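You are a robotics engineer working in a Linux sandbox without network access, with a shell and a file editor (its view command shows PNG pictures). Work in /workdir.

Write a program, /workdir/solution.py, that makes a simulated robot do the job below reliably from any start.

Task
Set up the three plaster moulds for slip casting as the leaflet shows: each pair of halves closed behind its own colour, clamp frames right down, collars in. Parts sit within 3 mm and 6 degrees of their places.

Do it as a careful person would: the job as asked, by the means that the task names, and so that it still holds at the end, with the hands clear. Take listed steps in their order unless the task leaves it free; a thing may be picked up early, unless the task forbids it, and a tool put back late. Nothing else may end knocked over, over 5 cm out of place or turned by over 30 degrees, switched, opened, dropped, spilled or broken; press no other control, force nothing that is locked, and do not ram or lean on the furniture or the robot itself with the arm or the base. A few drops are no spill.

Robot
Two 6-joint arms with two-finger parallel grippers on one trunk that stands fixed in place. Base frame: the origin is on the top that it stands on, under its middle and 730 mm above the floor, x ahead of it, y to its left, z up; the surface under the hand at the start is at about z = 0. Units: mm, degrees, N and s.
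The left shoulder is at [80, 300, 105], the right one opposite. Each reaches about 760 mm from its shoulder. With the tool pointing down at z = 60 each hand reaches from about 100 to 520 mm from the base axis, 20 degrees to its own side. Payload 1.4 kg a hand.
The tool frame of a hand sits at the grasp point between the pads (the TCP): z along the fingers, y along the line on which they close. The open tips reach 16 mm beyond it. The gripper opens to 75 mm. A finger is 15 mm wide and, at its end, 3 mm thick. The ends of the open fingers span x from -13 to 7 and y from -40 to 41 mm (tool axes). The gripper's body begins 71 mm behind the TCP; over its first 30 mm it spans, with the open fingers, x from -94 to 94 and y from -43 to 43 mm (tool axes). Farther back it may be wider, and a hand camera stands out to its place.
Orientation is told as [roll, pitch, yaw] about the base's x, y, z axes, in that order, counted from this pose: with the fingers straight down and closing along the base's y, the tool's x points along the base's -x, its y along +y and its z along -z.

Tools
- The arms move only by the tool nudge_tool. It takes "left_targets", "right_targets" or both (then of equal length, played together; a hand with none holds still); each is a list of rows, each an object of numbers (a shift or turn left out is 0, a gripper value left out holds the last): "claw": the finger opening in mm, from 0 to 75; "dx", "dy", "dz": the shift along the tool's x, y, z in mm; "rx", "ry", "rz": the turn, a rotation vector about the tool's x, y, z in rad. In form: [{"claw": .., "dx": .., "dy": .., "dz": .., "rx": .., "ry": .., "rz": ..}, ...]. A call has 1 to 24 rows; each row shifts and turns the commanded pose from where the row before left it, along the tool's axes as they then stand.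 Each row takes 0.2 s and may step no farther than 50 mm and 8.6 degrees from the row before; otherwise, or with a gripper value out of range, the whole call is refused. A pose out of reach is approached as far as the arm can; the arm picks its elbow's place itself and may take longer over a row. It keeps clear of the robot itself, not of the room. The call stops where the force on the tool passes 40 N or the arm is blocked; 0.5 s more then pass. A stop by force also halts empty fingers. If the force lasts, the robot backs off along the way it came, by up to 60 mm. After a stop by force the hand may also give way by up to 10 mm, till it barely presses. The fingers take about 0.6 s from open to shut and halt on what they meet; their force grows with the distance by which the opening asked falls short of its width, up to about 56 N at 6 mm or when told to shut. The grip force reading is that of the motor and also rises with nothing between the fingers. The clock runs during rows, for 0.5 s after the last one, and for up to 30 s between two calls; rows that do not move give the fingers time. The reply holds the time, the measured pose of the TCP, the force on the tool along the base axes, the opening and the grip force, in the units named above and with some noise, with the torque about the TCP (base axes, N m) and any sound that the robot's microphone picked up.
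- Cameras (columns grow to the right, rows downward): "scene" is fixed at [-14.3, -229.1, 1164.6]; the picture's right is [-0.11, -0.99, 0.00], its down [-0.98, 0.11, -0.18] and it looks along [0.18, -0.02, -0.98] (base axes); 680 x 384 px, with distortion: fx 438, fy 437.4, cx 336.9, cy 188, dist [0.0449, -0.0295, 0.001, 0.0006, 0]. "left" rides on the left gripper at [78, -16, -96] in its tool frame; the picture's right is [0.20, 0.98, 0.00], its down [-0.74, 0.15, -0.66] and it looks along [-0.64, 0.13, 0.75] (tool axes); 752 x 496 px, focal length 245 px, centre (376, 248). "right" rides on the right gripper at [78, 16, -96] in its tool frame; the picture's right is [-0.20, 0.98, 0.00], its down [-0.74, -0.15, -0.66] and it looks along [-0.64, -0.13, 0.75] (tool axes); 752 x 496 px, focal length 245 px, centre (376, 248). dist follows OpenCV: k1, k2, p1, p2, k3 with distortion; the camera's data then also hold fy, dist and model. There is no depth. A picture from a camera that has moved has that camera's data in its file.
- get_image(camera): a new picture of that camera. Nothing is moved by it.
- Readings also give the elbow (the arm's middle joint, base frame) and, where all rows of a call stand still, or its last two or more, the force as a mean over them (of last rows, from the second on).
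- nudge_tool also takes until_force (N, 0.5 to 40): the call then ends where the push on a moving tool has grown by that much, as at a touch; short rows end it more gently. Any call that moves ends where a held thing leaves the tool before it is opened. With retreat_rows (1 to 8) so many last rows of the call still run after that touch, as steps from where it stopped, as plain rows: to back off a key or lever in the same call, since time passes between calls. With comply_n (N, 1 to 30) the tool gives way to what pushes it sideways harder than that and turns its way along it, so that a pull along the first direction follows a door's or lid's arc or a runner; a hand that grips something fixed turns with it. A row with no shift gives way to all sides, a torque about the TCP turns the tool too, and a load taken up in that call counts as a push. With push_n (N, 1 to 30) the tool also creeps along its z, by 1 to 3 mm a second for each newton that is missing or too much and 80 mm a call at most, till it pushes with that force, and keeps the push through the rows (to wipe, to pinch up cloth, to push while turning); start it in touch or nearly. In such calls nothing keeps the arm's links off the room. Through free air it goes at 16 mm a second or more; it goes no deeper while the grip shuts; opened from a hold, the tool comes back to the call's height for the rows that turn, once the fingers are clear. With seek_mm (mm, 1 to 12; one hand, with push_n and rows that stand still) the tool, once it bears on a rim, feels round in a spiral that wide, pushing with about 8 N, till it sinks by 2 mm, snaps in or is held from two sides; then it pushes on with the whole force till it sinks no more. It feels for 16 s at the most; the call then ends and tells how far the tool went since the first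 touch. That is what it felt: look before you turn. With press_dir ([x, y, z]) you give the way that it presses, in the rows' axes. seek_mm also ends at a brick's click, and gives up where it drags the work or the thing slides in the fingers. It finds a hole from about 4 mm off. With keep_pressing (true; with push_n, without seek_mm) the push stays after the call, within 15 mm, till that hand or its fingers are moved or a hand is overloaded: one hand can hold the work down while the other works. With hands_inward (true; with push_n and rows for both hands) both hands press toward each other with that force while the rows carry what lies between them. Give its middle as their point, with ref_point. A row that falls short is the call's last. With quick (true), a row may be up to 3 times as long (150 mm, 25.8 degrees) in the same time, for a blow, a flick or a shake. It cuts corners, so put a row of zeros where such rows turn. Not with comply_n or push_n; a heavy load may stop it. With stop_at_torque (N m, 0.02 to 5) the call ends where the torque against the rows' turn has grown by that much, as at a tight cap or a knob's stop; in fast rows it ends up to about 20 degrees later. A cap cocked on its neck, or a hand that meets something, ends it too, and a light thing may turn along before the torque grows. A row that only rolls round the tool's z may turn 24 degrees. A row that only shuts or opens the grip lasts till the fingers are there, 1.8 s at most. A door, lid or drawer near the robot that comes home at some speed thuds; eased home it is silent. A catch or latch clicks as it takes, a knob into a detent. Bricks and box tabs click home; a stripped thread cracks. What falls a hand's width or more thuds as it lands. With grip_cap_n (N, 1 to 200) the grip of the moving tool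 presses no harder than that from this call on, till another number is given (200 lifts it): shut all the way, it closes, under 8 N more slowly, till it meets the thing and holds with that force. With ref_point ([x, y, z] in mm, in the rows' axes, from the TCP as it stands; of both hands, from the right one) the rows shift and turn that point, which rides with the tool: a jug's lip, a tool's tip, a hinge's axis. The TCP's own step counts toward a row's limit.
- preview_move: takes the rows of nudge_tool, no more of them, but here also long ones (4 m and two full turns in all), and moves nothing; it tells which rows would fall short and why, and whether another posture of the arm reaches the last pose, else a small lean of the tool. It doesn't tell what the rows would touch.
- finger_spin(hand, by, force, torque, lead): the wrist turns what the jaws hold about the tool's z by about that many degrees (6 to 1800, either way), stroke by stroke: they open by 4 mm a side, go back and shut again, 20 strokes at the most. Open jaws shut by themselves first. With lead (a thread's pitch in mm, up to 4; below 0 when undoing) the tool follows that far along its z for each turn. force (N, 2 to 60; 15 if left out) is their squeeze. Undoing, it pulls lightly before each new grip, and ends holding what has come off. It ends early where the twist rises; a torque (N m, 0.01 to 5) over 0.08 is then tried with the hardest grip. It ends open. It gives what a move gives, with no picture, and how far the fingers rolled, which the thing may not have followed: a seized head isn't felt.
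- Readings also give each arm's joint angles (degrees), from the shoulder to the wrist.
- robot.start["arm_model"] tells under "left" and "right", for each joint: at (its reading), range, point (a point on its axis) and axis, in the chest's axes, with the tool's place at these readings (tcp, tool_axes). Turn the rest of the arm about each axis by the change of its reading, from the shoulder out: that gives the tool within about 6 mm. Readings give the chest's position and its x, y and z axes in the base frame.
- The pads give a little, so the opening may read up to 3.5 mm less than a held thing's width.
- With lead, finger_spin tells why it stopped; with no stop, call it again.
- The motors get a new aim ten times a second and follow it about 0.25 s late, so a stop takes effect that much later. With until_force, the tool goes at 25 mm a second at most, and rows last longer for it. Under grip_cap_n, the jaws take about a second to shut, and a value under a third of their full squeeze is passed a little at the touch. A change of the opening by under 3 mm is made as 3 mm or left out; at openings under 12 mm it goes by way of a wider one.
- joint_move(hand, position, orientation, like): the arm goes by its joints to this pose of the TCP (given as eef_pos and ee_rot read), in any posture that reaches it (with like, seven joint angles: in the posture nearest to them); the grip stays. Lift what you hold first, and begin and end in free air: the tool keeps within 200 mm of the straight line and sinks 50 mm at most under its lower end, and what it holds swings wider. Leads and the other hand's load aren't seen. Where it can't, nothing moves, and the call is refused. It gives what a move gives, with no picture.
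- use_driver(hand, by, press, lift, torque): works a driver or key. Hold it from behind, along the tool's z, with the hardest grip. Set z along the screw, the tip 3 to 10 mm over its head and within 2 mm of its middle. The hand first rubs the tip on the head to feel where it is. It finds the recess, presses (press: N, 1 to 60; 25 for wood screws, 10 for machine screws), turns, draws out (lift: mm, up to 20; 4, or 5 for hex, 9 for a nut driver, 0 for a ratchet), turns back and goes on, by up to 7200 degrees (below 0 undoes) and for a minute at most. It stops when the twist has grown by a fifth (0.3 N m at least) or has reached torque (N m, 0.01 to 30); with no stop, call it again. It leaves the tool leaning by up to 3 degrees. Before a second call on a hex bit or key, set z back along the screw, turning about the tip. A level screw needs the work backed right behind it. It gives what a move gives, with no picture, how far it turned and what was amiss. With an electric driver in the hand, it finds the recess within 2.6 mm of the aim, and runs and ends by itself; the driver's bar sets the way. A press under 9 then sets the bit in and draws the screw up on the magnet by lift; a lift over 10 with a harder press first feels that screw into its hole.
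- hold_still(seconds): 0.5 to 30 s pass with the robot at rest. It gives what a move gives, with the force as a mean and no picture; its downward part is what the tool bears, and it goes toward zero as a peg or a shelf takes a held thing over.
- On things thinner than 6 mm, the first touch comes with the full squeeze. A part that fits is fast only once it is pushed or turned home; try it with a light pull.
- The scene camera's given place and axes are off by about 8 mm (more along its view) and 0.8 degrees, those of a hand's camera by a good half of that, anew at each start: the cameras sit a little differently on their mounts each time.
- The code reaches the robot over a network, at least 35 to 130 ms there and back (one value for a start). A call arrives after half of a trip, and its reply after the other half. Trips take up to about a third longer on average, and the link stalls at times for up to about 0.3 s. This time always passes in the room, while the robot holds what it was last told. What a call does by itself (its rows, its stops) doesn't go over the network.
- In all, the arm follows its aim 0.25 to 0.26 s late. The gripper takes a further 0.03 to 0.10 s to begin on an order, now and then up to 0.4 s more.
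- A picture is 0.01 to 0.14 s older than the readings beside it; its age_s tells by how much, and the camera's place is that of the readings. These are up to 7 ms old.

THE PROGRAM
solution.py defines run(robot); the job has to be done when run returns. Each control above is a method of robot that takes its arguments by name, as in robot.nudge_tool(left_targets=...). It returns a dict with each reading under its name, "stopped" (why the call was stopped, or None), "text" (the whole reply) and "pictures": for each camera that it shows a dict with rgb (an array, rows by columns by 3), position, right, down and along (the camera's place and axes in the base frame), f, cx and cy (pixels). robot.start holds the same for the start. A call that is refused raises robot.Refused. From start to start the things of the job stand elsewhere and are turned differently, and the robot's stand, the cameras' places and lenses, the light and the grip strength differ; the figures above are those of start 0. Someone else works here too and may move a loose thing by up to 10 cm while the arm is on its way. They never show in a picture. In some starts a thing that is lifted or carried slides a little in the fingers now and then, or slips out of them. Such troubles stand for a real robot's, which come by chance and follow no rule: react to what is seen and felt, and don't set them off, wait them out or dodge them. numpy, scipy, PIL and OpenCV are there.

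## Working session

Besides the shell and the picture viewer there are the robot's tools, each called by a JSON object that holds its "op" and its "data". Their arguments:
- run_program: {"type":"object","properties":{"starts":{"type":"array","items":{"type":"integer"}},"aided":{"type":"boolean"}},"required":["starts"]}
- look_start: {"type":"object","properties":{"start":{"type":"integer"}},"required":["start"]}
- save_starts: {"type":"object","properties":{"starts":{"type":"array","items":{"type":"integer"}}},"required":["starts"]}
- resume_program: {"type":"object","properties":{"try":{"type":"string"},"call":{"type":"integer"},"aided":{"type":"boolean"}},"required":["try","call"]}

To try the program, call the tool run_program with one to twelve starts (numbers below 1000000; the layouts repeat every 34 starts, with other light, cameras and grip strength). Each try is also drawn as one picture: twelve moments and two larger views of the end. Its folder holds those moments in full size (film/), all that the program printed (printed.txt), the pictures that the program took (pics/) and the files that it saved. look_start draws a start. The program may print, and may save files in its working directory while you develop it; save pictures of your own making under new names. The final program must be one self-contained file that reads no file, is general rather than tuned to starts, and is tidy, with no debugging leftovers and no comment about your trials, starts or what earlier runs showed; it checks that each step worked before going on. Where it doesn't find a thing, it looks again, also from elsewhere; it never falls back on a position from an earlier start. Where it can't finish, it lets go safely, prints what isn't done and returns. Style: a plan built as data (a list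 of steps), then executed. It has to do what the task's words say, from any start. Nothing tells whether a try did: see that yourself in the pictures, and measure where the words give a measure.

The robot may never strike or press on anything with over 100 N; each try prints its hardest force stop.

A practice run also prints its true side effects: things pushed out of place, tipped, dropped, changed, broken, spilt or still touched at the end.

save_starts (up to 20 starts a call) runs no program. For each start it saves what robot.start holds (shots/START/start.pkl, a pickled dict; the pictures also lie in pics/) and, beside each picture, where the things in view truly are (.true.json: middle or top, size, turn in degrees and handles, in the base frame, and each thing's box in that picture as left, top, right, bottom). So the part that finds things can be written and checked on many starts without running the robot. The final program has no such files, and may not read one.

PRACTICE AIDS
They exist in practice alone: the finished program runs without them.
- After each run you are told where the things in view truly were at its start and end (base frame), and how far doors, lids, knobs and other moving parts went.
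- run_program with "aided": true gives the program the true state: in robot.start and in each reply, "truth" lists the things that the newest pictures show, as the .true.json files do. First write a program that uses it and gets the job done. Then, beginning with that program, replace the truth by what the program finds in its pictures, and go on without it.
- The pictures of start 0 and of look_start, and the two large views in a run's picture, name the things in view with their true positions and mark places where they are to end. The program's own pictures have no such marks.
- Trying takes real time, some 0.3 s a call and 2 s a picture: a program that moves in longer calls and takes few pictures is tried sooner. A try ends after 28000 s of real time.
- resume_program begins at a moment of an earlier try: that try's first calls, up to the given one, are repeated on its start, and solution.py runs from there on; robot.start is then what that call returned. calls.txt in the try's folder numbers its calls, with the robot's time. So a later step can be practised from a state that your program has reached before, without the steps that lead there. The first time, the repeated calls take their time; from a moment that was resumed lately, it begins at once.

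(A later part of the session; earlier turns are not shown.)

{"op": "run_program", "data": {"starts": [397,398,399,400,401,402,403,404,405,406]}}

```text
start 397: the program ran to its end; ended at 1193 s after 870 calls; force stops 0; side effects: none; picture: runs/035_start397/film.png
truly, at the start (base frame, mm): casting bed middle [163.0, 29.0, 16.0], turned 81.0 degrees; mould foot middle [255.0, 235.0, 21.0], turned -90.0 degrees; short mould half middle [294.0, 77.0, 32.0], turned -75.0 degrees; short mould half middle [380.0, -243.0, 32.0], turned 4.0 degrees; clamp frame middle [255.0, -330.0, 17.0], turned -90.0 degrees; pouring collar middle [455.0, 200.0, 22.0], turned -90.0 degrees; mould foot middle [267.0, -212.0, 21.0], turned 47.0 degrees; tall mould half middle [254.0, -436.0, 35.0], turned -123.0 degrees; tall mould half middle [319.0, 451.0, 14.0], turned -98.0 degrees; clamp frame middle [455.0, -240.0, 17.0], turned -90.0 degrees; pouring collar middle [455.0, 275.0, 22.0], turned -90.0 degrees; mould foot middle [191.0, 376.0, 21.0], turned -153.0 degrees; medium mould half middle [411.0, -446.0, 14.0], turned 76.0 degrees; medium mould half middle [513.0, 312.0, 38.0], turned 11.0 degrees; clamp frame middle [455.0, -335.0, 17.0], turned -90.0 degrees; pouring collar middle [437.0, 360.0, 22.0], turned -179.0 degrees
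truly, at the end (base frame, mm): casting bed middle [162.0, 29.0, 15.0], turned 81.0 degrees; mould foot middle [141.0, -75.0, 27.0], turned 171.0 degrees; short mould half middle [136.0, -87.0, 56.0], turned -100.0 degrees; short mould half middle [141.0, -62.0, 57.0], turned 80.0 degrees; clamp frame middle [169.0, 132.0, 80.0], turned 82.0 degrees; pouring collar middle [136.0, -74.0, 84.0], turned -173.0 degrees; mould foot middle [157.0, 29.0, 29.0], turned 81.0 degrees; tall mould half middle [152.0, 16.0, 70.0], turned -99.0 degrees; tall mould half middle [155.0, 41.0, 70.0], turned 81.0 degrees; clamp frame middle [151.0, 29.0, 91.0], turned -9.0 degrees; pouring collar middle [150.0, 29.0, 110.0], turned -130.0 degrees; mould foot middle [173.0, 133.0, 30.0], turned -9.0 degrees; medium mould half middle [172.0, 145.0, 66.0], turned 82.0 degrees; medium mould half middle [168.0, 119.0, 65.0], turned -98.0 degrees; clamp frame middle [137.0, -75.0, 65.0], turned -10.0 degrees; pouring collar middle [167.0, 133.0, 99.0], turned 161.0 degrees
Held up: the frame is not where it was.
All three moulds are set up.

start 398: the program ran to its end; ended at 986 s after 727 calls; force stops 0; side effects: none; picture: runs/035_start398/film.png
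truly, at the start (base frame, mm): casting bed middle [220.0, -75.0, 18.0], turned 141.0 degrees; mould foot middle [166.0, 118.0, 18.0], turned 139.0 degrees; short mould half middle [345.0, 132.0, 32.0], turned 90.0 degrees; short mould half middle [155.0, -480.0, 28.0], turned 92.0 degrees; clamp frame middle [241.0, -430.0, 17.0], turned -90.0 degrees; pouring collar middle [430.0, 38.0, 22.0], turned 24.0 degrees; mould foot middle [269.0, -342.0, 21.0], turned -96.0 degrees; tall mould half middle [364.0, -386.0, 44.0], turned -131.0 degrees; tall mould half middle [346.0, 250.0, 44.0], turned -90.0 degrees; clamp frame middle [452.0, -335.0, 17.0], turned 156.0 degrees; pouring collar middle [446.0, 173.0, 22.0], turned -90.0 degrees; mould foot middle [212.0, 261.0, 21.0], turned -127.0 degrees; medium mould half middle [323.0, -482.0, 38.0], turned -5.0 degrees; medium mould half middle [346.0, 192.0, 38.0], turned -90.0 degrees; clamp frame middle [441.0, -437.0, 17.0], turned -90.0 degrees; pouring collar middle [446.0, 248.0, 22.0], turned -90.0 degrees
truly, at the end (base frame, mm): casting bed middle [221.0, -74.0, 18.0], turned 141.0 degrees; mould foot middle [219.0, -76.0, 31.0], turned -40.0 degrees; short mould half middle [290.0, -134.0, 61.0], turned 140.0 degrees; short mould half middle [310.0, -150.0, 61.0], turned -40.0 degrees; clamp frame middle [138.0, -10.0, 82.0], turned -40.0 degrees; pouring collar middle [301.0, -142.0, 89.0], turned 46.0 degrees; mould foot middle [300.0, -142.0, 32.0], turned -39.0 degrees; tall mould half middle [228.0, -84.0, 73.0], turned -40.0 degrees; tall mould half middle [209.0, -68.0, 73.0], turned 141.0 degrees; clamp frame middle [219.0, -76.0, 94.0], turned -129.0 degrees; pouring collar middle [138.0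, -11.0, 101.0], turned -82.0 degrees; mould foot middle [138.0, -10.0, 31.0], turned -129.0 degrees; medium mould half middle [148.0, -19.0, 67.0], turned -40.0 degrees; medium mould half middle [128.0, -2.0, 67.0], turned 141.0 degrees; clamp frame middle [301.0, -142.0, 70.0], turned -40.0 degrees; pouring collar middle [219.0, -76.0, 113.0], turned -160.0 degrees
All three moulds are set up.

start 399: the program ran to its end; ended at 990 s after 730 calls; force stops 0; side effects: none; picture: runs/035_start399/film.png
truly, at the start (base frame, mm): casting bed middle [255.0, -39.0, 18.0], turned 2.0 degrees; mould foot middle [260.0, 222.0, 21.0], turned 57.0 degrees; short mould half middle [241.0, 69.0, 32.0], turned -39.0 degrees; short mould half middle [327.0, -452.0, 23.0], turned -112.0 degrees; clamp frame middle [249.0, -328.0, 17.0], turned -90.0 degrees; pouring collar middle [455.0, 164.0, 22.0], turned 120.0 degrees; mould foot middle [178.0, -226.0, 19.0], turned 4.0 degrees; tall mould half middle [232.0, -418.0, 41.0], turned -49.0 degrees; tall mould half middle [346.0, 354.0, 44.0], turned -90.0 degrees; clamp frame middle [463.0, -234.0, 17.0], turned -177.0 degrees; pouring collar middle [447.0, 278.0, 22.0], turned -90.0 degrees; mould foot middle [256.0, 405.0, 20.0], turned -18.0 degrees; medium mould half middle [357.0, -254.0, 38.0], turned -73.0 degrees; medium mould half middle [347.0, 296.0, 38.0], turned -90.0 degrees; clamp frame middle [468.0, -331.0, 17.0], turned -163.0 degrees; pouring collar middle [437.0, 389.0, 22.0], turned -156.0 degrees
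truly, at the end (base frame, mm): casting bed middle [255.0, -39.0, 18.0], turned 2.0 degrees; mould foot middle [360.0, -33.0, 32.0], turned 92.0 degrees; short mould half middle [137.0, -41.0, 61.0], turned -178.0 degrees; short mould half middle [162.0, -40.0, 61.0], turned 2.0 degrees; clamp frame middle [150.0, -40.0, 70.0], turned 92.0 degrees; pouring collar middle [255.0, -37.0, 113.0], turned 20.0 degrees; mould foot middle [150.0, -40.0, 31.0], turned 2.0 degrees; tall mould half middle [268.0, -36.0, 73.0], turned 2.0 degrees; tall mould half middle [242.0, -37.0, 73.0], turned -177.0 degrees; clamp frame middle [255.0, -37.0, 94.0], turned -88.0 degrees; pouring collar middle [150.0, -40.0, 89.0], turned 92.0 degrees; mould foot middle [255.0, -36.0, 31.0], turned -88.0 degrees; medium mould half middle [346.0, -33.0, 67.0], turned -178.0 degrees; medium mould half middle [373.0, -32.0, 67.0], turned 2.0 degrees; clamp frame middle [359.0, -32.0, 82.0], turned -178.0 degrees; pouring collar middle [359.0, -33.0, 101.0], turned 53.0 degrees
All three moulds are set up.

start 400: the program ran to its end; ended at 1038 s after 725 calls; force stops 0; side effects: none; picture: runs/035_start400/film.png
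truly, at the start (base frame, mm): casting bed middle [274.0, 83.0, 18.0], turned -155.0 degrees; mould foot middle [253.0, 249.0, 21.0], turned -122.0 degrees; short mould half middle [339.0, 325.0, 32.0], turned 91.0 degrees; short mould half middle [161.0, -249.0, 28.0], turned -109.0 degrees; clamp frame middle [284.0, -249.0, 17.0], turned 102.0 degrees; pouring collar middle [435.0, 242.0, 22.0], turned -57.0 degrees; mould foot middle [156.0, -146.0, 17.0], turned -155.0 degrees; tall mould half middle [368.0, -140.0, 44.0], turned 178.0 degrees; tall mould half middle [376.0, 487.0, 44.0], turned 170.0 degrees; clamp frame middle [447.0, -147.0, 17.0], turned -89.0 degrees; pouring collar middle [438.0, 368.0, 22.0], turned -89.0 degrees; mould foot middle [204.0, 477.0, 21.0], turned 74.0 degrees; medium mould half middle [361.0, -245.0, 38.0], turned -52.0 degrees; medium mould half middle [338.0, 385.0, 38.0], turned -89.0 degrees; clamp frame middle [448.0, -242.0, 17.0], turned -89.0 degrees; pouring collar middle [437.0, 443.0, 22.0], turned -89.0 degrees
truly, at the end (base frame, mm): casting bed middle [274.0, 83.0, 18.0], turned -155.0 degrees; mould foot middle [370.0, 125.0, 32.0], turned 115.0 degrees; short mould half middle [381.0, 130.0, 61.0], turned 26.0 degrees; short mould half middle [358.0, 120.0, 61.0], turned -153.0 degrees; clamp frame middle [370.0, 125.0, 70.0], turned -64.0 degrees; pouring collar middle [179.0, 35.0, 101.0], turned -33.0 degrees; mould foot middle [180.0, 36.0, 31.0], turned 115.0 degrees; tall mould half middle [264.0, 74.0, 73.0], turned -155.0 degrees; tall mould half middle [286.0, 85.0, 73.0], turned 25.0 degrees; clamp frame middle [276.0, 80.0, 94.0], turned -65.0 degrees; pouring collar middle [276.0, 80.0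, 113.0], turned -33.0 degrees; mould foot middle [275.0, 80.0, 31.0], turned -155.0 degrees; medium mould half middle [169.0, 30.0, 67.0], turned -155.0 degrees; medium mould half middle [192.0, 41.0, 67.0], turned 25.0 degrees; clamp frame middle [180.0, 35.0, 82.0], turned 24.0 degrees; pouring collar middle [370.0, 125.0, 89.0], turned 177.0 degrees
Held up: the foot is not where it was.
All three moulds are set up.

start 401: the program ran to its end; ended at 1134 s after 803 calls; force stops 0; side effects: none; picture: runs/035_start401/film.png
truly, at the start (base frame, mm): casting bed middle [230.0, 102.0, 18.0], turned 92.0 degrees; mould foot middle [355.0, 322.0, 21.0], turned 59.0 degrees; short mould half middle [147.0, 307.0, 15.0], turned 43.0 degrees; short mould half middle [346.0, -231.0, 32.0], turned -112.0 degrees; clamp frame middle [255.0, -230.0, 17.0], turned -90.0 degrees; pouring collar middle [463.0, 187.0, 22.0], turned -29.0 degrees; mould foot middle [253.0, -313.0, 18.0], turned -64.0 degrees; tall mould half middle [355.0, -126.0, 44.0], turned 90.0 degrees; tall mould half middle [323.0, 475.0, 44.0], turned 24.0 degrees; clamp frame middle [455.0, -140.0, 17.0], turned -90.0 degrees; pouring collar middle [459.0, 365.0, 22.0], turned 169.0 degrees; mould foot middle [168.0, 453.0, 17.0], turned 103.0 degrees; medium mould half middle [168.0, -144.0, 34.0], turned -83.0 degrees; medium mould half middle [355.0, 393.0, 38.0], turned -90.0 degrees; clamp frame middle [437.0, -220.0, 17.0], turned 107.0 degrees; pouring collar middle [480.0, 452.0, 22.0], turned -128.0 degrees
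truly, at the end (base frame, mm): casting bed middle [230.0, 102.0, 18.0], turned 92.0 degrees; mould foot middle [225.0, 207.0, 31.0], turned 2.0 degrees; short mould half middle [230.0, 9.0, 61.0], turned 92.0 degrees; short mould half middle [231.0, -16.0, 61.0], turned -88.0 degrees; clamp frame middle [225.0, 206.0, 82.0], turned 2.0 degrees; pouring collar middle [231.0, -4.0, 89.0], turned -87.0 degrees; mould foot middle [227.0, 103.0, 31.0], turned 92.0 degrees; tall mould half middle [227.0, 115.0, 73.0], turned 89.0 degrees; tall mould half middle [227.0, 89.0, 73.0], turned -91.0 degrees; clamp frame middle [227.0, 102.0, 94.0], turned -1.0 degrees; pouring collar middle [227.0, 103.0, 113.0], turned -175.0 degrees; mould foot middle [231.0, -3.0, 32.0], turned 2.0 degrees; medium mould half middle [224.0, 219.0, 67.0], turned 92.0 degrees; medium mould half middle [226.0, 194.0, 67.0], turned -88.0 degrees; clamp frame middle [230.0, -4.0, 70.0], turned -87.0 degrees; pouring collar middle [224.0, 207.0, 101.0], turned 132.0 degrees
All three moulds are set up.

start 402: the program ran to its end; ended at 1271 s after 915 calls; force stops 0; side effects: none; picture: runs/035_start402/film.png
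truly, at the start (base frame, mm): casting bed middle [191.0, 125.0, 18.0], turned 171.0 degrees; mould foot middle [248.0, 277.0, 21.0], turned -90.0 degrees; short mould half middle [348.0, 276.0, 32.0], turned 90.0 degrees; short mould half middle [332.0, -255.0, 32.0], turned 27.0 degrees; clamp frame middle [252.0, -288.0, 17.0], turned -90.0 degrees; pouring collar middle [455.0, 148.0, 22.0], turned -36.0 degrees; tall mould half middle [361.0, 438.0, 44.0], turned 30.0 degrees; clamp frame middle [451.0, -197.0, 17.0], turned -90.0 degrees; pouring collar middle [448.0, 318.0, 22.0], turned -90.0 degrees; mould foot middle [165.0, 325.0, 17.0], turned -90.0 degrees; medium mould half middle [395.0, -426.0, 29.0], turned -152.0 degrees; medium mould half middle [347.0, 336.0, 38.0], turned -90.0 degrees; clamp frame middle [452.0, -292.0, 17.0], turned -90.0 degrees; pouring collar middle [447.0, 393.0, 22.0], turned -90.0 degrees; rust red t-shirt middle [307.0, -547.0, 44.0], its own corners (two of the hem, then the upper outer ends) [[213.0, -555.0, 3.0], [317.0, -529.0, 2.0], [226.0, -676.0, 12.0], [238.0, -488.0, 1.0]], the middle of its top edge [417.0, -579.0, 5.0], 12% lying open; mould parts board middle [349.0, 42.0, 5.0], turned -90.0 degrees
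truly, at the end (base frame, mm): casting bed middle [192.0, 125.0, 18.0], turned 171.0 degrees; mould foot middle [295.0, 105.0, 32.0], turned 170.0 degrees; short mould half middle [308.0, 102.0, 61.0], turned -10.0 degrees; short mould half middle [282.0, 108.0, 61.0], turned 170.0 degrees; clamp frame middle [89.0, 140.0, 82.0], turned 81.0 degrees; pouring collar middle [294.0, 106.0, 89.0], turned -79.0 degrees; mould foot middle [191.0, 122.0, 31.0], turned -99.0 degrees; tall mould half middle [179.0, 124.0, 73.0], turned 170.0 degrees; tall mould half middle [204.0, 120.0, 73.0], turned -10.0 degrees; clamp frame middle [295.0, 105.0, 70.0], turned -10.0 degrees; pouring collar middle [191.0, 122.0, 113.0], turned -39.0 degrees; mould foot middle [88.0, 139.0, 31.0], turned 81.0 degrees; medium mould half middle [75.0, 141.0, 67.0], turned 171.0 degrees; medium mould half middle [102.0, 138.0, 67.0], turned -9.0 degrees; clamp frame middle [192.0, 122.0, 94.0], turned -10.0 degrees; pouring collar middle [88.0, 139.0, 101.0], turned 111.0 degrees
Held up: the foot is not where it was.
All three moulds are set up.

start 403: the program ran to its end; ended at 1254 s after 904 calls; force stops 0; side effects: none; picture: runs/035_start403/film.png
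truly, at the start (base frame, mm): casting bed middle [235.0, 167.0, 18.0], turned -174.0 degrees; mould foot middle [180.0, 340.0, 19.0], turned -36.0 degrees; short mould half middle [280.0, 305.0, 32.0], turned 30.0 degrees; short mould half middle [198.0, -133.0, 32.0], turned 44.0 degrees; clamp frame middle [255.0, -230.0, 17.0], turned -90.0 degrees; pouring collar middle [450.0, 266.0, 22.0], turned 160.0 degrees; mould foot middle [179.0, -220.0, 18.0], turned -4.0 degrees; tall mould half middle [376.0, -125.0, 44.0], turned 23.0 degrees; tall mould half middle [356.0, 490.0, 44.0], turned 2.0 degrees; clamp frame middle [455.0, -140.0, 17.0], turned -90.0 degrees; pouring collar middle [455.0, 375.0, 22.0], turned -90.0 degrees; mould foot middle [243.0, 489.0, 21.0], turned 145.0 degrees; medium mould half middle [374.0, -215.0, 38.0], turned 166.0 degrees; medium mould half middle [355.0, 393.0, 38.0], turned -90.0 degrees; clamp frame middle [455.0, -235.0, 17.0], turned -90.0 degrees; pouring collar middle [447.0, 516.0, 16.0], turned -50.0 degrees
truly, at the end (base frame, mm): casting bed middle [235.0, 167.0, 18.0], turned -174.0 degrees; mould foot middle [130.0, 152.0, 31.0], turned -84.0 degrees; short mould half middle [352.0, 176.0, 61.0], turned 7.0 degrees; short mould half middle [327.0, 173.0, 61.0], turned -173.0 degrees; clamp frame middle [340.0, 175.0, 70.0], turned -83.0 degrees; pouring collar middle [236.0, 163.0, 113.0], turned 107.0 degrees; mould foot middle [236.0, 164.0, 31.0], turned -174.0 degrees; tall mould half middle [223.0, 163.0, 73.0], turned -174.0 degrees; tall mould half middle [248.0, 165.0, 73.0], turned 6.0 degrees; clamp frame middle [235.0, 164.0, 94.0], turned 6.0 degrees; pouring collar middle [340.0, 175.0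, 89.0], turned -96.0 degrees; mould foot middle [340.0, 175.0, 32.0], turned -84.0 degrees; medium mould half middle [118.0, 151.0, 67.0], turned -175.0 degrees; medium mould half middle [144.0, 153.0, 67.0], turned 5.0 degrees; clamp frame middle [131.0, 152.0, 82.0], turned 5.0 degrees; pouring collar middle [132.0, 151.0, 101.0], turned -141.0 degrees
Held up: the collar is not where it was.
All three moulds are set up.

start 404: the program ran to its end; ended at 1109 s after 817 calls; force stops 0; side effects: none; picture: runs/035_start404/film.png
truly, at the start (base frame, mm): casting bed middle [296.0, -153.0, 18.0], turned -180.0 degrees; mould foot middle [199.0, 6.0, 21.0], turned -124.0 degrees; short mould half middle [344.0, -437.0, 32.0], turned -22.0 degrees; clamp frame middle [250.0, -546.0, 17.0], turned -90.0 degrees; pouring collar middle [445.0, -59.0, 22.0], turned -51.0 degrees; mould foot middle [396.0, -643.0, 17.0], turned 116.0 degrees; tall mould half middle [253.0, -668.0, 15.0], turned 70.0 degrees; tall mould half middle [333.0, 172.0, 44.0], turned 44.0 degrees; clamp frame middle [450.0, -455.0, 17.0], turned -90.0 degrees; pouring collar middle [449.0, 60.0, 22.0], turned -90.0 degrees; mould foot middle [237.0, 144.0, 21.0], turned 36.0 degrees; medium mould half middle [94.0, -558.0, 29.0], turned -56.0 degrees; medium mould half middle [349.0, 78.0, 38.0], turned -90.0 degrees; clamp frame middle [450.0, -550.0, 17.0], turned -90.0 degrees; pouring collar middle [449.0, 135.0, 22.0], turned -90.0 degrees; mould parts board middle [350.0, -215.0, 5.0], turned -90.0 degrees
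truly, at the end (base frame, mm): casting bed middle [296.0, -152.0, 18.0], turned -180.0 degrees; mould foot middle [401.0, -155.0, 32.0], turned 90.0 degrees; short mould half middle [414.0, -155.0, 61.0], turned 0.0 degrees; short mould half middle [388.0, -155.0, 61.0], turned 180.0 degrees; clamp frame middle [296.0, -156.0, 94.0], turned -1.0 degrees; pouring collar middle [295.0, -156.0, 113.0], turned -52.0 degrees; mould foot middle [191.0, -156.0, 31.0], turned -89.0 degrees; tall mould half middle [284.0, -156.0, 73.0], turned 179.0 degrees; tall mould half middle [309.0, -156.0, 73.0], turned -1.0 degrees; clamp frame middle [402.0, -155.0, 70.0], turned -90.0 degrees; pouring collar middle [401.0, -156.0, 89.0], turned 153.0 degrees; mould foot middle [297.0, -156.0, 31.0], turned 0.0 degrees; medium mould half middle [203.0, -156.0, 67.0], turned 0.0 degrees; medium mould half middle [178.0, -156.0, 67.0], turned -180.0 degrees; clamp frame middle [191.0, -155.0, 82.0], turned 0.0 degrees; pouring collar middle [192.0, -156.0, 101.0], turned -40.0 degrees
Held up: the red half is not where it was.
All three moulds are set up.

start 405: the program ran to its end; ended at 1098 s after 880 calls; force stops 0; side effects: none; picture: runs/035_start405/film.png
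truly, at the start (base frame, mm): casting bed middle [253.0, 87.0, 18.0], turned -93.0 degrees; mould foot middle [267.0, 302.0, 21.0], turned -72.0 degrees; short mould half middle [62.0, 168.0, 34.0], turned 149.0 degrees; short mould half middle [355.0, -189.0, 32.0], turned -90.0 degrees; clamp frame middle [255.0, -230.0, 17.0], turned -90.0 degrees; pouring collar middle [449.0, 264.0, 22.0], turned 9.0 degrees; mould foot middle [266.0, -312.0, 18.0], turned -94.0 degrees; tall mould half middle [355.0, -126.0, 44.0], turned 90.0 degrees; tall mould half middle [355.0, 451.0, 44.0], turned -90.0 degrees; clamp frame middle [455.0, -140.0, 17.0], turned -90.0 degrees; pouring collar middle [463.0, 365.0, 22.0], turned -54.0 degrees; mould foot middle [237.0, 447.0, 21.0], turned 64.0 degrees; medium mould half middle [374.0, -290.0, 38.0], turned 172.0 degrees; medium mould half middle [355.0, 393.0, 38.0], turned -90.0 degrees; clamp frame middle [455.0, -235.0, 17.0], turned -90.0 degrees; pouring collar middle [439.0, 454.0, 22.0], turned -71.0 degrees
truly, at the end (base frame, mm): casting bed middle [253.0, 87.0, 18.0], turned -93.0 degrees; mould foot middle [261.0, 192.0, 32.0], turned 177.0 degrees; short mould half middle [261.0, 179.0, 61.0], turned -92.0 degrees; short mould half middle [263.0, 205.0, 61.0], turned 87.0 degrees; clamp frame middle [262.0, 192.0, 70.0], turned -3.0 degrees; pouring collar middle [263.0, 192.0, 89.0], turned -96.0 degrees; mould foot middle [251.0, -19.0, 32.0], turned -93.0 degrees; tall mould half middle [256.0, 75.0, 73.0], turned -92.0 degrees; tall mould half middle [257.0, 100.0, 73.0], turned 88.0 degrees; clamp frame middle [251.0, -18.0, 82.0], turned -4.0 degrees; pouring collar middle [252.0, -18.0, 101.0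], turned -87.0 degrees; mould foot middle [256.0, 88.0, 31.0], turned -93.0 degrees; medium mould half middle [251.0, -31.0, 67.0], turned -94.0 degrees; medium mould half middle [252.0, -6.0, 67.0], turned 86.0 degrees; clamp frame middle [256.0, 87.0, 94.0], turned -2.0 degrees; pouring collar middle [257.0, 87.0, 113.0], turned -173.0 degrees
All three moulds are set up.

start 406: the program ran to its end; ended at 2009 s after 1315 calls; force stops 0; side effects: none; picture: runs/035_start406/film.png
truly, at the start (base frame, mm): casting bed middle [280.0, 24.0, 18.0], turned 40.0 degrees; mould foot middle [255.0, 235.0, 21.0], turned -90.0 degrees; short mould half middle [355.0, 234.0, 32.0], turned 90.0 degrees; short mould half middle [231.0, -425.0, 28.0], turned 124.0 degrees; clamp frame middle [255.0, -330.0, 17.0], turned -90.0 degrees; pouring collar middle [455.0, 200.0, 22.0], turned -90.0 degrees; mould foot middle [224.0, -196.0, 21.0], turned -154.0 degrees; tall mould half middle [355.0, -226.0, 44.0], turned 90.0 degrees; tall mould half middle [352.0, 391.0, 44.0], turned -117.0 degrees; clamp frame middle [455.0, -240.0, 17.0], turned -90.0 degrees; pouring collar middle [455.0, 275.0, 22.0], turned -90.0 degrees; mould foot middle [244.0, 384.0, 21.0], turned -120.0 degrees; medium mould half middle [396.0, -453.0, 29.0], turned 176.0 degrees; medium mould half middle [355.0, 293.0, 38.0], turned -90.0 degrees; clamp frame middle [455.0, -335.0, 17.0], turned -90.0 degrees; pouring collar middle [455.0, 350.0, 22.0], turned -90.0 degrees
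truly, at the end (base frame, mm): casting bed middle [280.0, 24.0, 18.0], turned 40.0 degrees; mould foot middle [358.0, 93.0, 32.0], turned -50.0 degrees; short mould half middle [207.0, -34.0, 61.0], turned 40.0 degrees; short mould half middle [188.0, -51.0, 61.0], turned -140.0 degrees; clamp frame middle [278.0, 26.0, 94.0], turned 39.0 degrees; pouring collar middle [278.0, 26.0, 113.0], turned -32.0 degrees; mould foot middle [278.0, 26.0, 31.0], turned -140.0 degrees; tall mould half middle [287.0, 34.0, 73.0], turned 39.0 degrees; tall mould half middle [268.0, 18.0, 73.0], turned -141.0 degrees; clamp frame middle [358.0, 93.0, 82.0], turned -50.0 degrees; pouring collar middle [359.0, 93.0, 101.0], turned -3.0 degrees; medium mould half middle [368.0, 101.0, 67.0], turned 40.0 degrees; medium mould half middle [349.0, 85.0, 67.0], turned -140.0 degrees; clamp frame middle [198.0, -43.0, 70.0], turned -50.0 degrees; pouring collar middle [198.0, -43.0, 89.0], turned -122.0 degrees; rust red t-shirt middle [307.0, -597.0, 44.0], its own corners (two of the hem, then the upper outer ends) [[213.0, -605.0, 3.0], [317.0, -579.0, 2.0], [226.0, -726.0, 12.0], [238.0, -538.0, 1.0]], the middle of its top edge [417.0, -629.0, 5.0], 12% lying open
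Held up: there is no free way.
Held up: the red half is not where it was.
Held up: the left half of the red mould is not in its place.
Held up: the red half is not where it was.
Held up: the left half of the red mould is not in its place.
Held up: the closed pair of the blue mould is not in its place.
Held up: the left half of the blue mould is not in its place.
Held up: the closed pair of the green mould is not in its place.
All three moulds are set up.
```

```bash
cd /workdir && cat > ends035.txt <<'EOF'
397 B 162 29 15 81|F 141 -75 27 171|s 136 -87 56 -100|s 141 -62 57 80|R 169 132 80 82|C 136 -74 84 0|F 157 29 29 81|t 152 16 70 -99|t 155 41 70 81|R 151 29 91 -9|C 150 29 110 0|F 173 133 30 -9|m 172 145 66 82|m 168 119 65 -98|R 137 -75 65 -10|C 167 133 99 0
398 B 221 -74 18 141|F 219 -76 31 -40|s 290 -134 61 140|s 310 -150 61 -40|R 138 -10 82 -40|C 301 -142 89 0|F 300 -142 32 -39|t 228 -84 73 -40|t 209 -68 73 141|R 219 -76 94 -129|C 138 -11 101 0|F 138 -10 31 -129|m 148 -19 67 -40|m 128 -2 67 141|R 301 -142 70 -40|C 219 -76 113 0
399 B 255 -39 18 2|F 360 -33 32 92|s 137 -41 61 -178|s 162 -40 61 2|R 150 -40 70 92|C 255 -37 113 0|F 150 -40 31 2|t 268 -36 73 2|t 242 -37 73 -177|R 255 -37 94 -88|C 150 -40 89 0|F 255 -36 31 -88|m 346 -33 67 -178|m 373 -32 67 2|R 359 -32 82 -178|C 359 -33 101 0
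400 B 274 83 18 -155|F 370 125 32 115|s 381 130 61 26|s 358 120 61 -153|R 370 125 70 -64|C 179 35 101 0|F 180 36 31 115|t 264 74 73 -155|t 286 85 73 25|R 276 80 94 -65|C 276 80 113 0|F 275 80 31 -155|m 169 30 67 -155|m 192 41 67 25|R 180 35 82 24|C 370 125 89 0
401 B 230 102 18 92|F 225 207 31 2|s 230 9 61 92|s 231 -16 61 -88|R 225 206 82 2|C 231 -4 89 0|F 227 103 31 92|t 227 115 73 89|t 227 89 73 -91|R 227 102 94 -1|C 227 103 113 0|F 231 -3 32 2|m 224 219 67 92|m 226 194 67 -88|R 230 -4 70 -87|C 224 207 101 0
402 B 192 125 18 171|F 295 105 32 170|s 308 102 61 -10|s 282 108 61 170|R 89 140 82 81|C 294 106 89 0|F 191 122 31 -99|t 179 124 73 170|t 204 120 73 -10|R 295 105 70 -10|C 191 122 113 0|F 88 139 31 81|m 75 141 67 171|m 102 138 67 -9|R 192 122 94 -10|C 88 139 101 0
403 B 235 167 18 -174|F 130 152 31 -84|s 352 176 61 7|s 327 173 61 -173|R 340 175 70 -83|C 236 163 113 0|F 236 164 31 -174|t 223 163 73 -174|t 248 165 73 6|R 235 164 94 6|C 340 175 89 0|F 340 175 32 -84|m 118 151 67 -175|m 144 153 67 5|R 131 152 82 5|C 132 151 101 0
404 B 296 -152 18 -180|F 401 -155 32 90|s 414 -155 61 0|s 388 -155 61 180|R 296 -156 94 -1|C 295 -156 113 0|F 191 -156 31 -89|t 284 -156 73 179|t 309 -156 73 -1|R 402 -155 70 -90|C 401 -156 89 0|F 297 -156 31 0|m 203 -156 67 0|m 178 -156 67 -180|R 191 -155 82 0|C 192 -156 101 0
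405 B 253 87 18 -93|F 261 192 32 177|s 261 179 61 -92|s 263 205 61 87|R 262 192 70 -3|C 263 192 89 0|F 251 -19 32 -93|t 256 75 73 -92|t 257 100 73 88|R 251 -18 82 -4|C 252 -18 101 0|F 256 88 31 -93|m 251 -31 67 -94|m 252 -6 67 86|R 256 87 94 -2|C 257 87 113 0
406 B 280 24 18 40|F 358 93 32 -50|s 207 -34 61 40|s 188 -51 61 -140|R 278 26 94 39|C 278 26 113 0|F 278 26 31 -140|t 287 34 73 39|t 268 18 73 -141|R 358 93 82 -50|C 359 93 101 0|m 368 101 67 40|m 349 85 67 -140|R 198 -43 70 -50|C 198 -43 89 0
EOF
md5sum solution.py old/final_v13.py; echo; cat t_txt.py; echo ----; timeout 20 python t_txt.py ends035.txt; echo ----; cat t_txt3.py; echo ----; timeout 20 python t_txt3.py ends035.txt
```

```text
719473c35e38cc561dd0d3ba8b090575  solution.py
719473c35e38cc561dd0d3ba8b090575  old/final_v13.py

import sys,numpy as np
Z={'F':(31.5,31.5,31.5),'H':(61,73,67),'R':(70,94,82),'C':(89,113,101)}
for line in open(sys.argv[1]):
    s,rest=line.split(' ',1); it=[(p.split()[0],np.array(p.split()[1:],float)) for p in rest.strip().split('|')]
    b=it[0][1]; a=np.radians(b[3]); R=np.array([[np.cos(a),np.sin(a)],[-np.sin(a),np.cos(a)]])
    rows=[]
    for n,v in it[1:]:
        p=R@(v[:2]-b[:2])-[0,3]; k=int(round(p[0]/105)); rows.append((n,k,p,v))
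    F={k:(p,v) for n,k,p,v in rows if n=='F'}
    sl=(F[1][1][2]-F[-1][1][2])/210 if len(F)==3 else 0; sl*=abs(sl)>.02
    yaw=np.clip((F[1][0][1]-F[-1][0][1])/210,-.0087,.0087) if len(F)==3 else 0
    z0=F[0][1][2]-31.3 if sl else 0
    out=[];gaps=[];turn=0;dz=0
    for n,k,p,v in rows:
        half=n in 'stm'
        if half: assert 'stm'[k+1]==n,'wrong colour'
        side=np.sign(p[0]+sl*(v[2]-b[2])-105*k)*half
        e=p-[105*k+12.5*side,105*k*yaw]+[sl*(v[2]-b[2]),0]
        z=v[2]-Z['H' if half else n][k+1]-sl*p[0]-z0; dz=max(dz,abs(z))
        if n!='C':
            d=v[3]-b[3]-(180 if side<0 else 0); m=360 if half else 90
            turn=max(turn,abs((d+m/2)%m-m/2))
        out.append((np.hypot(*e),'rbg'[k+1]+n))
    for k in(-1,0,1):
        h=[p for n,kk,p,v in rows if kk==k and n in 'stm']
        if len(h)==2: gaps.append(float(round(abs(h[0][0]-h[1][0]),1)))
    print(s,'parts',len(rows),'tilt %.1f'%np.degrees(sl),'worst side',' '.join('%s=%.1f'%(o[1],o[0]) for o in sorted(out)[::-1][:3]),'| worst z %.1f turn %.0f'%(dz,turn),'half spacing',gaps)
----
397 parts 15 tilt 0.0 worst side bC=9.0 bR=8.1 gC=8.0 | worst z 5.0 turn 1 half spacing [25.5, 25.2, 26.3]
398 parts 15 tilt -0.0 worst side gm=1.3 rs=1.1 gC=1.0 | worst z 0.5 turn 1 half spacing [25.6, 24.8, 26.2]
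399 parts 15 tilt 0.0 worst side gm=1.3 rs=1.2 rs=1.0 | worst z 0.5 turn 1 half spacing [25.0, 26.0, 27.0]
400 parts 15 tilt -0.0 worst side gC=1.4 rs=1.1 bt=1.0 | worst z 0.5 turn 2 half spacing [25.1, 24.6, 25.5]
401 parts 15 tilt -0.0 worst side gm=1.6 rC=1.4 gR=1.3 | worst z 0.5 turn 3 half spacing [25.0, 26.0, 25.1]
402 parts 15 tilt -0.0 worst side gm=2.0 rC=1.5 gR=1.4 | worst z 0.5 turn 1 half spacing [26.6, 25.3, 27.1]
403 parts 15 tilt -0.0 worst side gC=1.9 bC=1.2 rs=1.2 | worst z 0.5 turn 1 half spacing [25.2, 25.1, 26.1]
404 parts 15 tilt -0.0 worst side rC=1.5 bC=1.4 bF=1.4 | worst z 0.5 turn 1 half spacing [26.0, 25.0, 25.0]
405 parts 15 tilt 0.0 worst side rC=2.1 rs=1.6 bF=1.2 | worst z 0.5 turn 1 half spacing [26.1, 25.0, 25.0]
406 parts 14 tilt 0.0 worst side rR=1.8 rC=1.8 rs=1.8 | worst z 0.5 turn 1 half spacing [25.5, 24.8, 24.8]
----
import sys,numpy as np
from scipy.optimize import least_squares
from scipy.spatial.transform import Rotation as Ro
Z={'F':(31.5,31.5,31.5),'H':(61,73,67),'R':(70,94,82),'C':(89,113,101)}
for f in sys.argv[1:]:
  for line in open(f):
    s,rest=line.split(' ',1); it=[(p.split()[0],np.array(p.split()[1:],float)) for p in rest.strip().split('|')]
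    b=it[0][1]; R0=Ro.from_euler('z',b[3],degrees=True)
    names=[];nom=[];obs=[]
    for n,v in it[1:]:
        p=R0.inv().apply(v[:3]-b[:3]); k=int(round(p[0]/105)); names.append('rbg'[k+1]+n); obs.append(p)
        half=n in 'stm'; nom.append([105*k+12.75*half*np.sign(p[0]-105*k),3,Z['H' if half else n][k+1]-18])
    nom=np.array(nom);obs=np.array(obs); ks=np.round(nom[:,0]/105).astype(int)+1
    def res(x):   # each mould may be shifted as a whole; the lean comes from heights and from how the stacks lean
        e=Ro.from_rotvec(np.radians(x[:3])).inv().apply(obs)-nom
        sh=x[3:9].reshape(3,2)
        return np.r_[(e[:,:2]-sh[ks]).ravel()/0.6,(e[:,2]-x[9])/0.35,x[2]/0.3,sh.ravel()/1.5]
    x=least_squares(res,np.zeros(10)).x
    if np.hypot(*x[:2])<1.2: continue
    e=Ro.from_rotvec(np.radians(x[:3])).inv().apply(obs)-nom
    print(s,'lean',x[:3].round(1),'downhill',np.round([x[1],-x[0]]/np.hypot(*x[:2]),1))
    for k in 'rbg': print('   ',' '.join('%s(%.1f,%.1f)=%.1f'%(n,*v[:2],np.hypot(*v[:2])) for n,v in sorted(zip(names,e.tolist()),key=lambda t:'FstmRC'.index(t[0][1])) if n[0]==k))
----
397 lean [-5.1 -0.8  0. ] downhill [-0.2  1. ]
    rF(-0.8,0.4)=0.9 rs(-0.3,0.8)=0.8 rs(-0.3,-0.3)=0.4 rR(-0.9,0.9)=1.3 rC(0.2,0.3)=0.4
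    bF(-0.6,0.7)=0.9 bt(-0.8,-0.1)=0.8 bt(-1.2,0.8)=1.5 bR(-0.6,1.0)=1.2 bC(-0.5,0.3)=0.6
    gF(-0.3,1.1)=1.1 gm(-0.9,0.7)=1.1 gm(-1.7,0.7)=1.8 gR(-1.2,0.4)=1.3 gC(-0.3,0.8)=0.9
```

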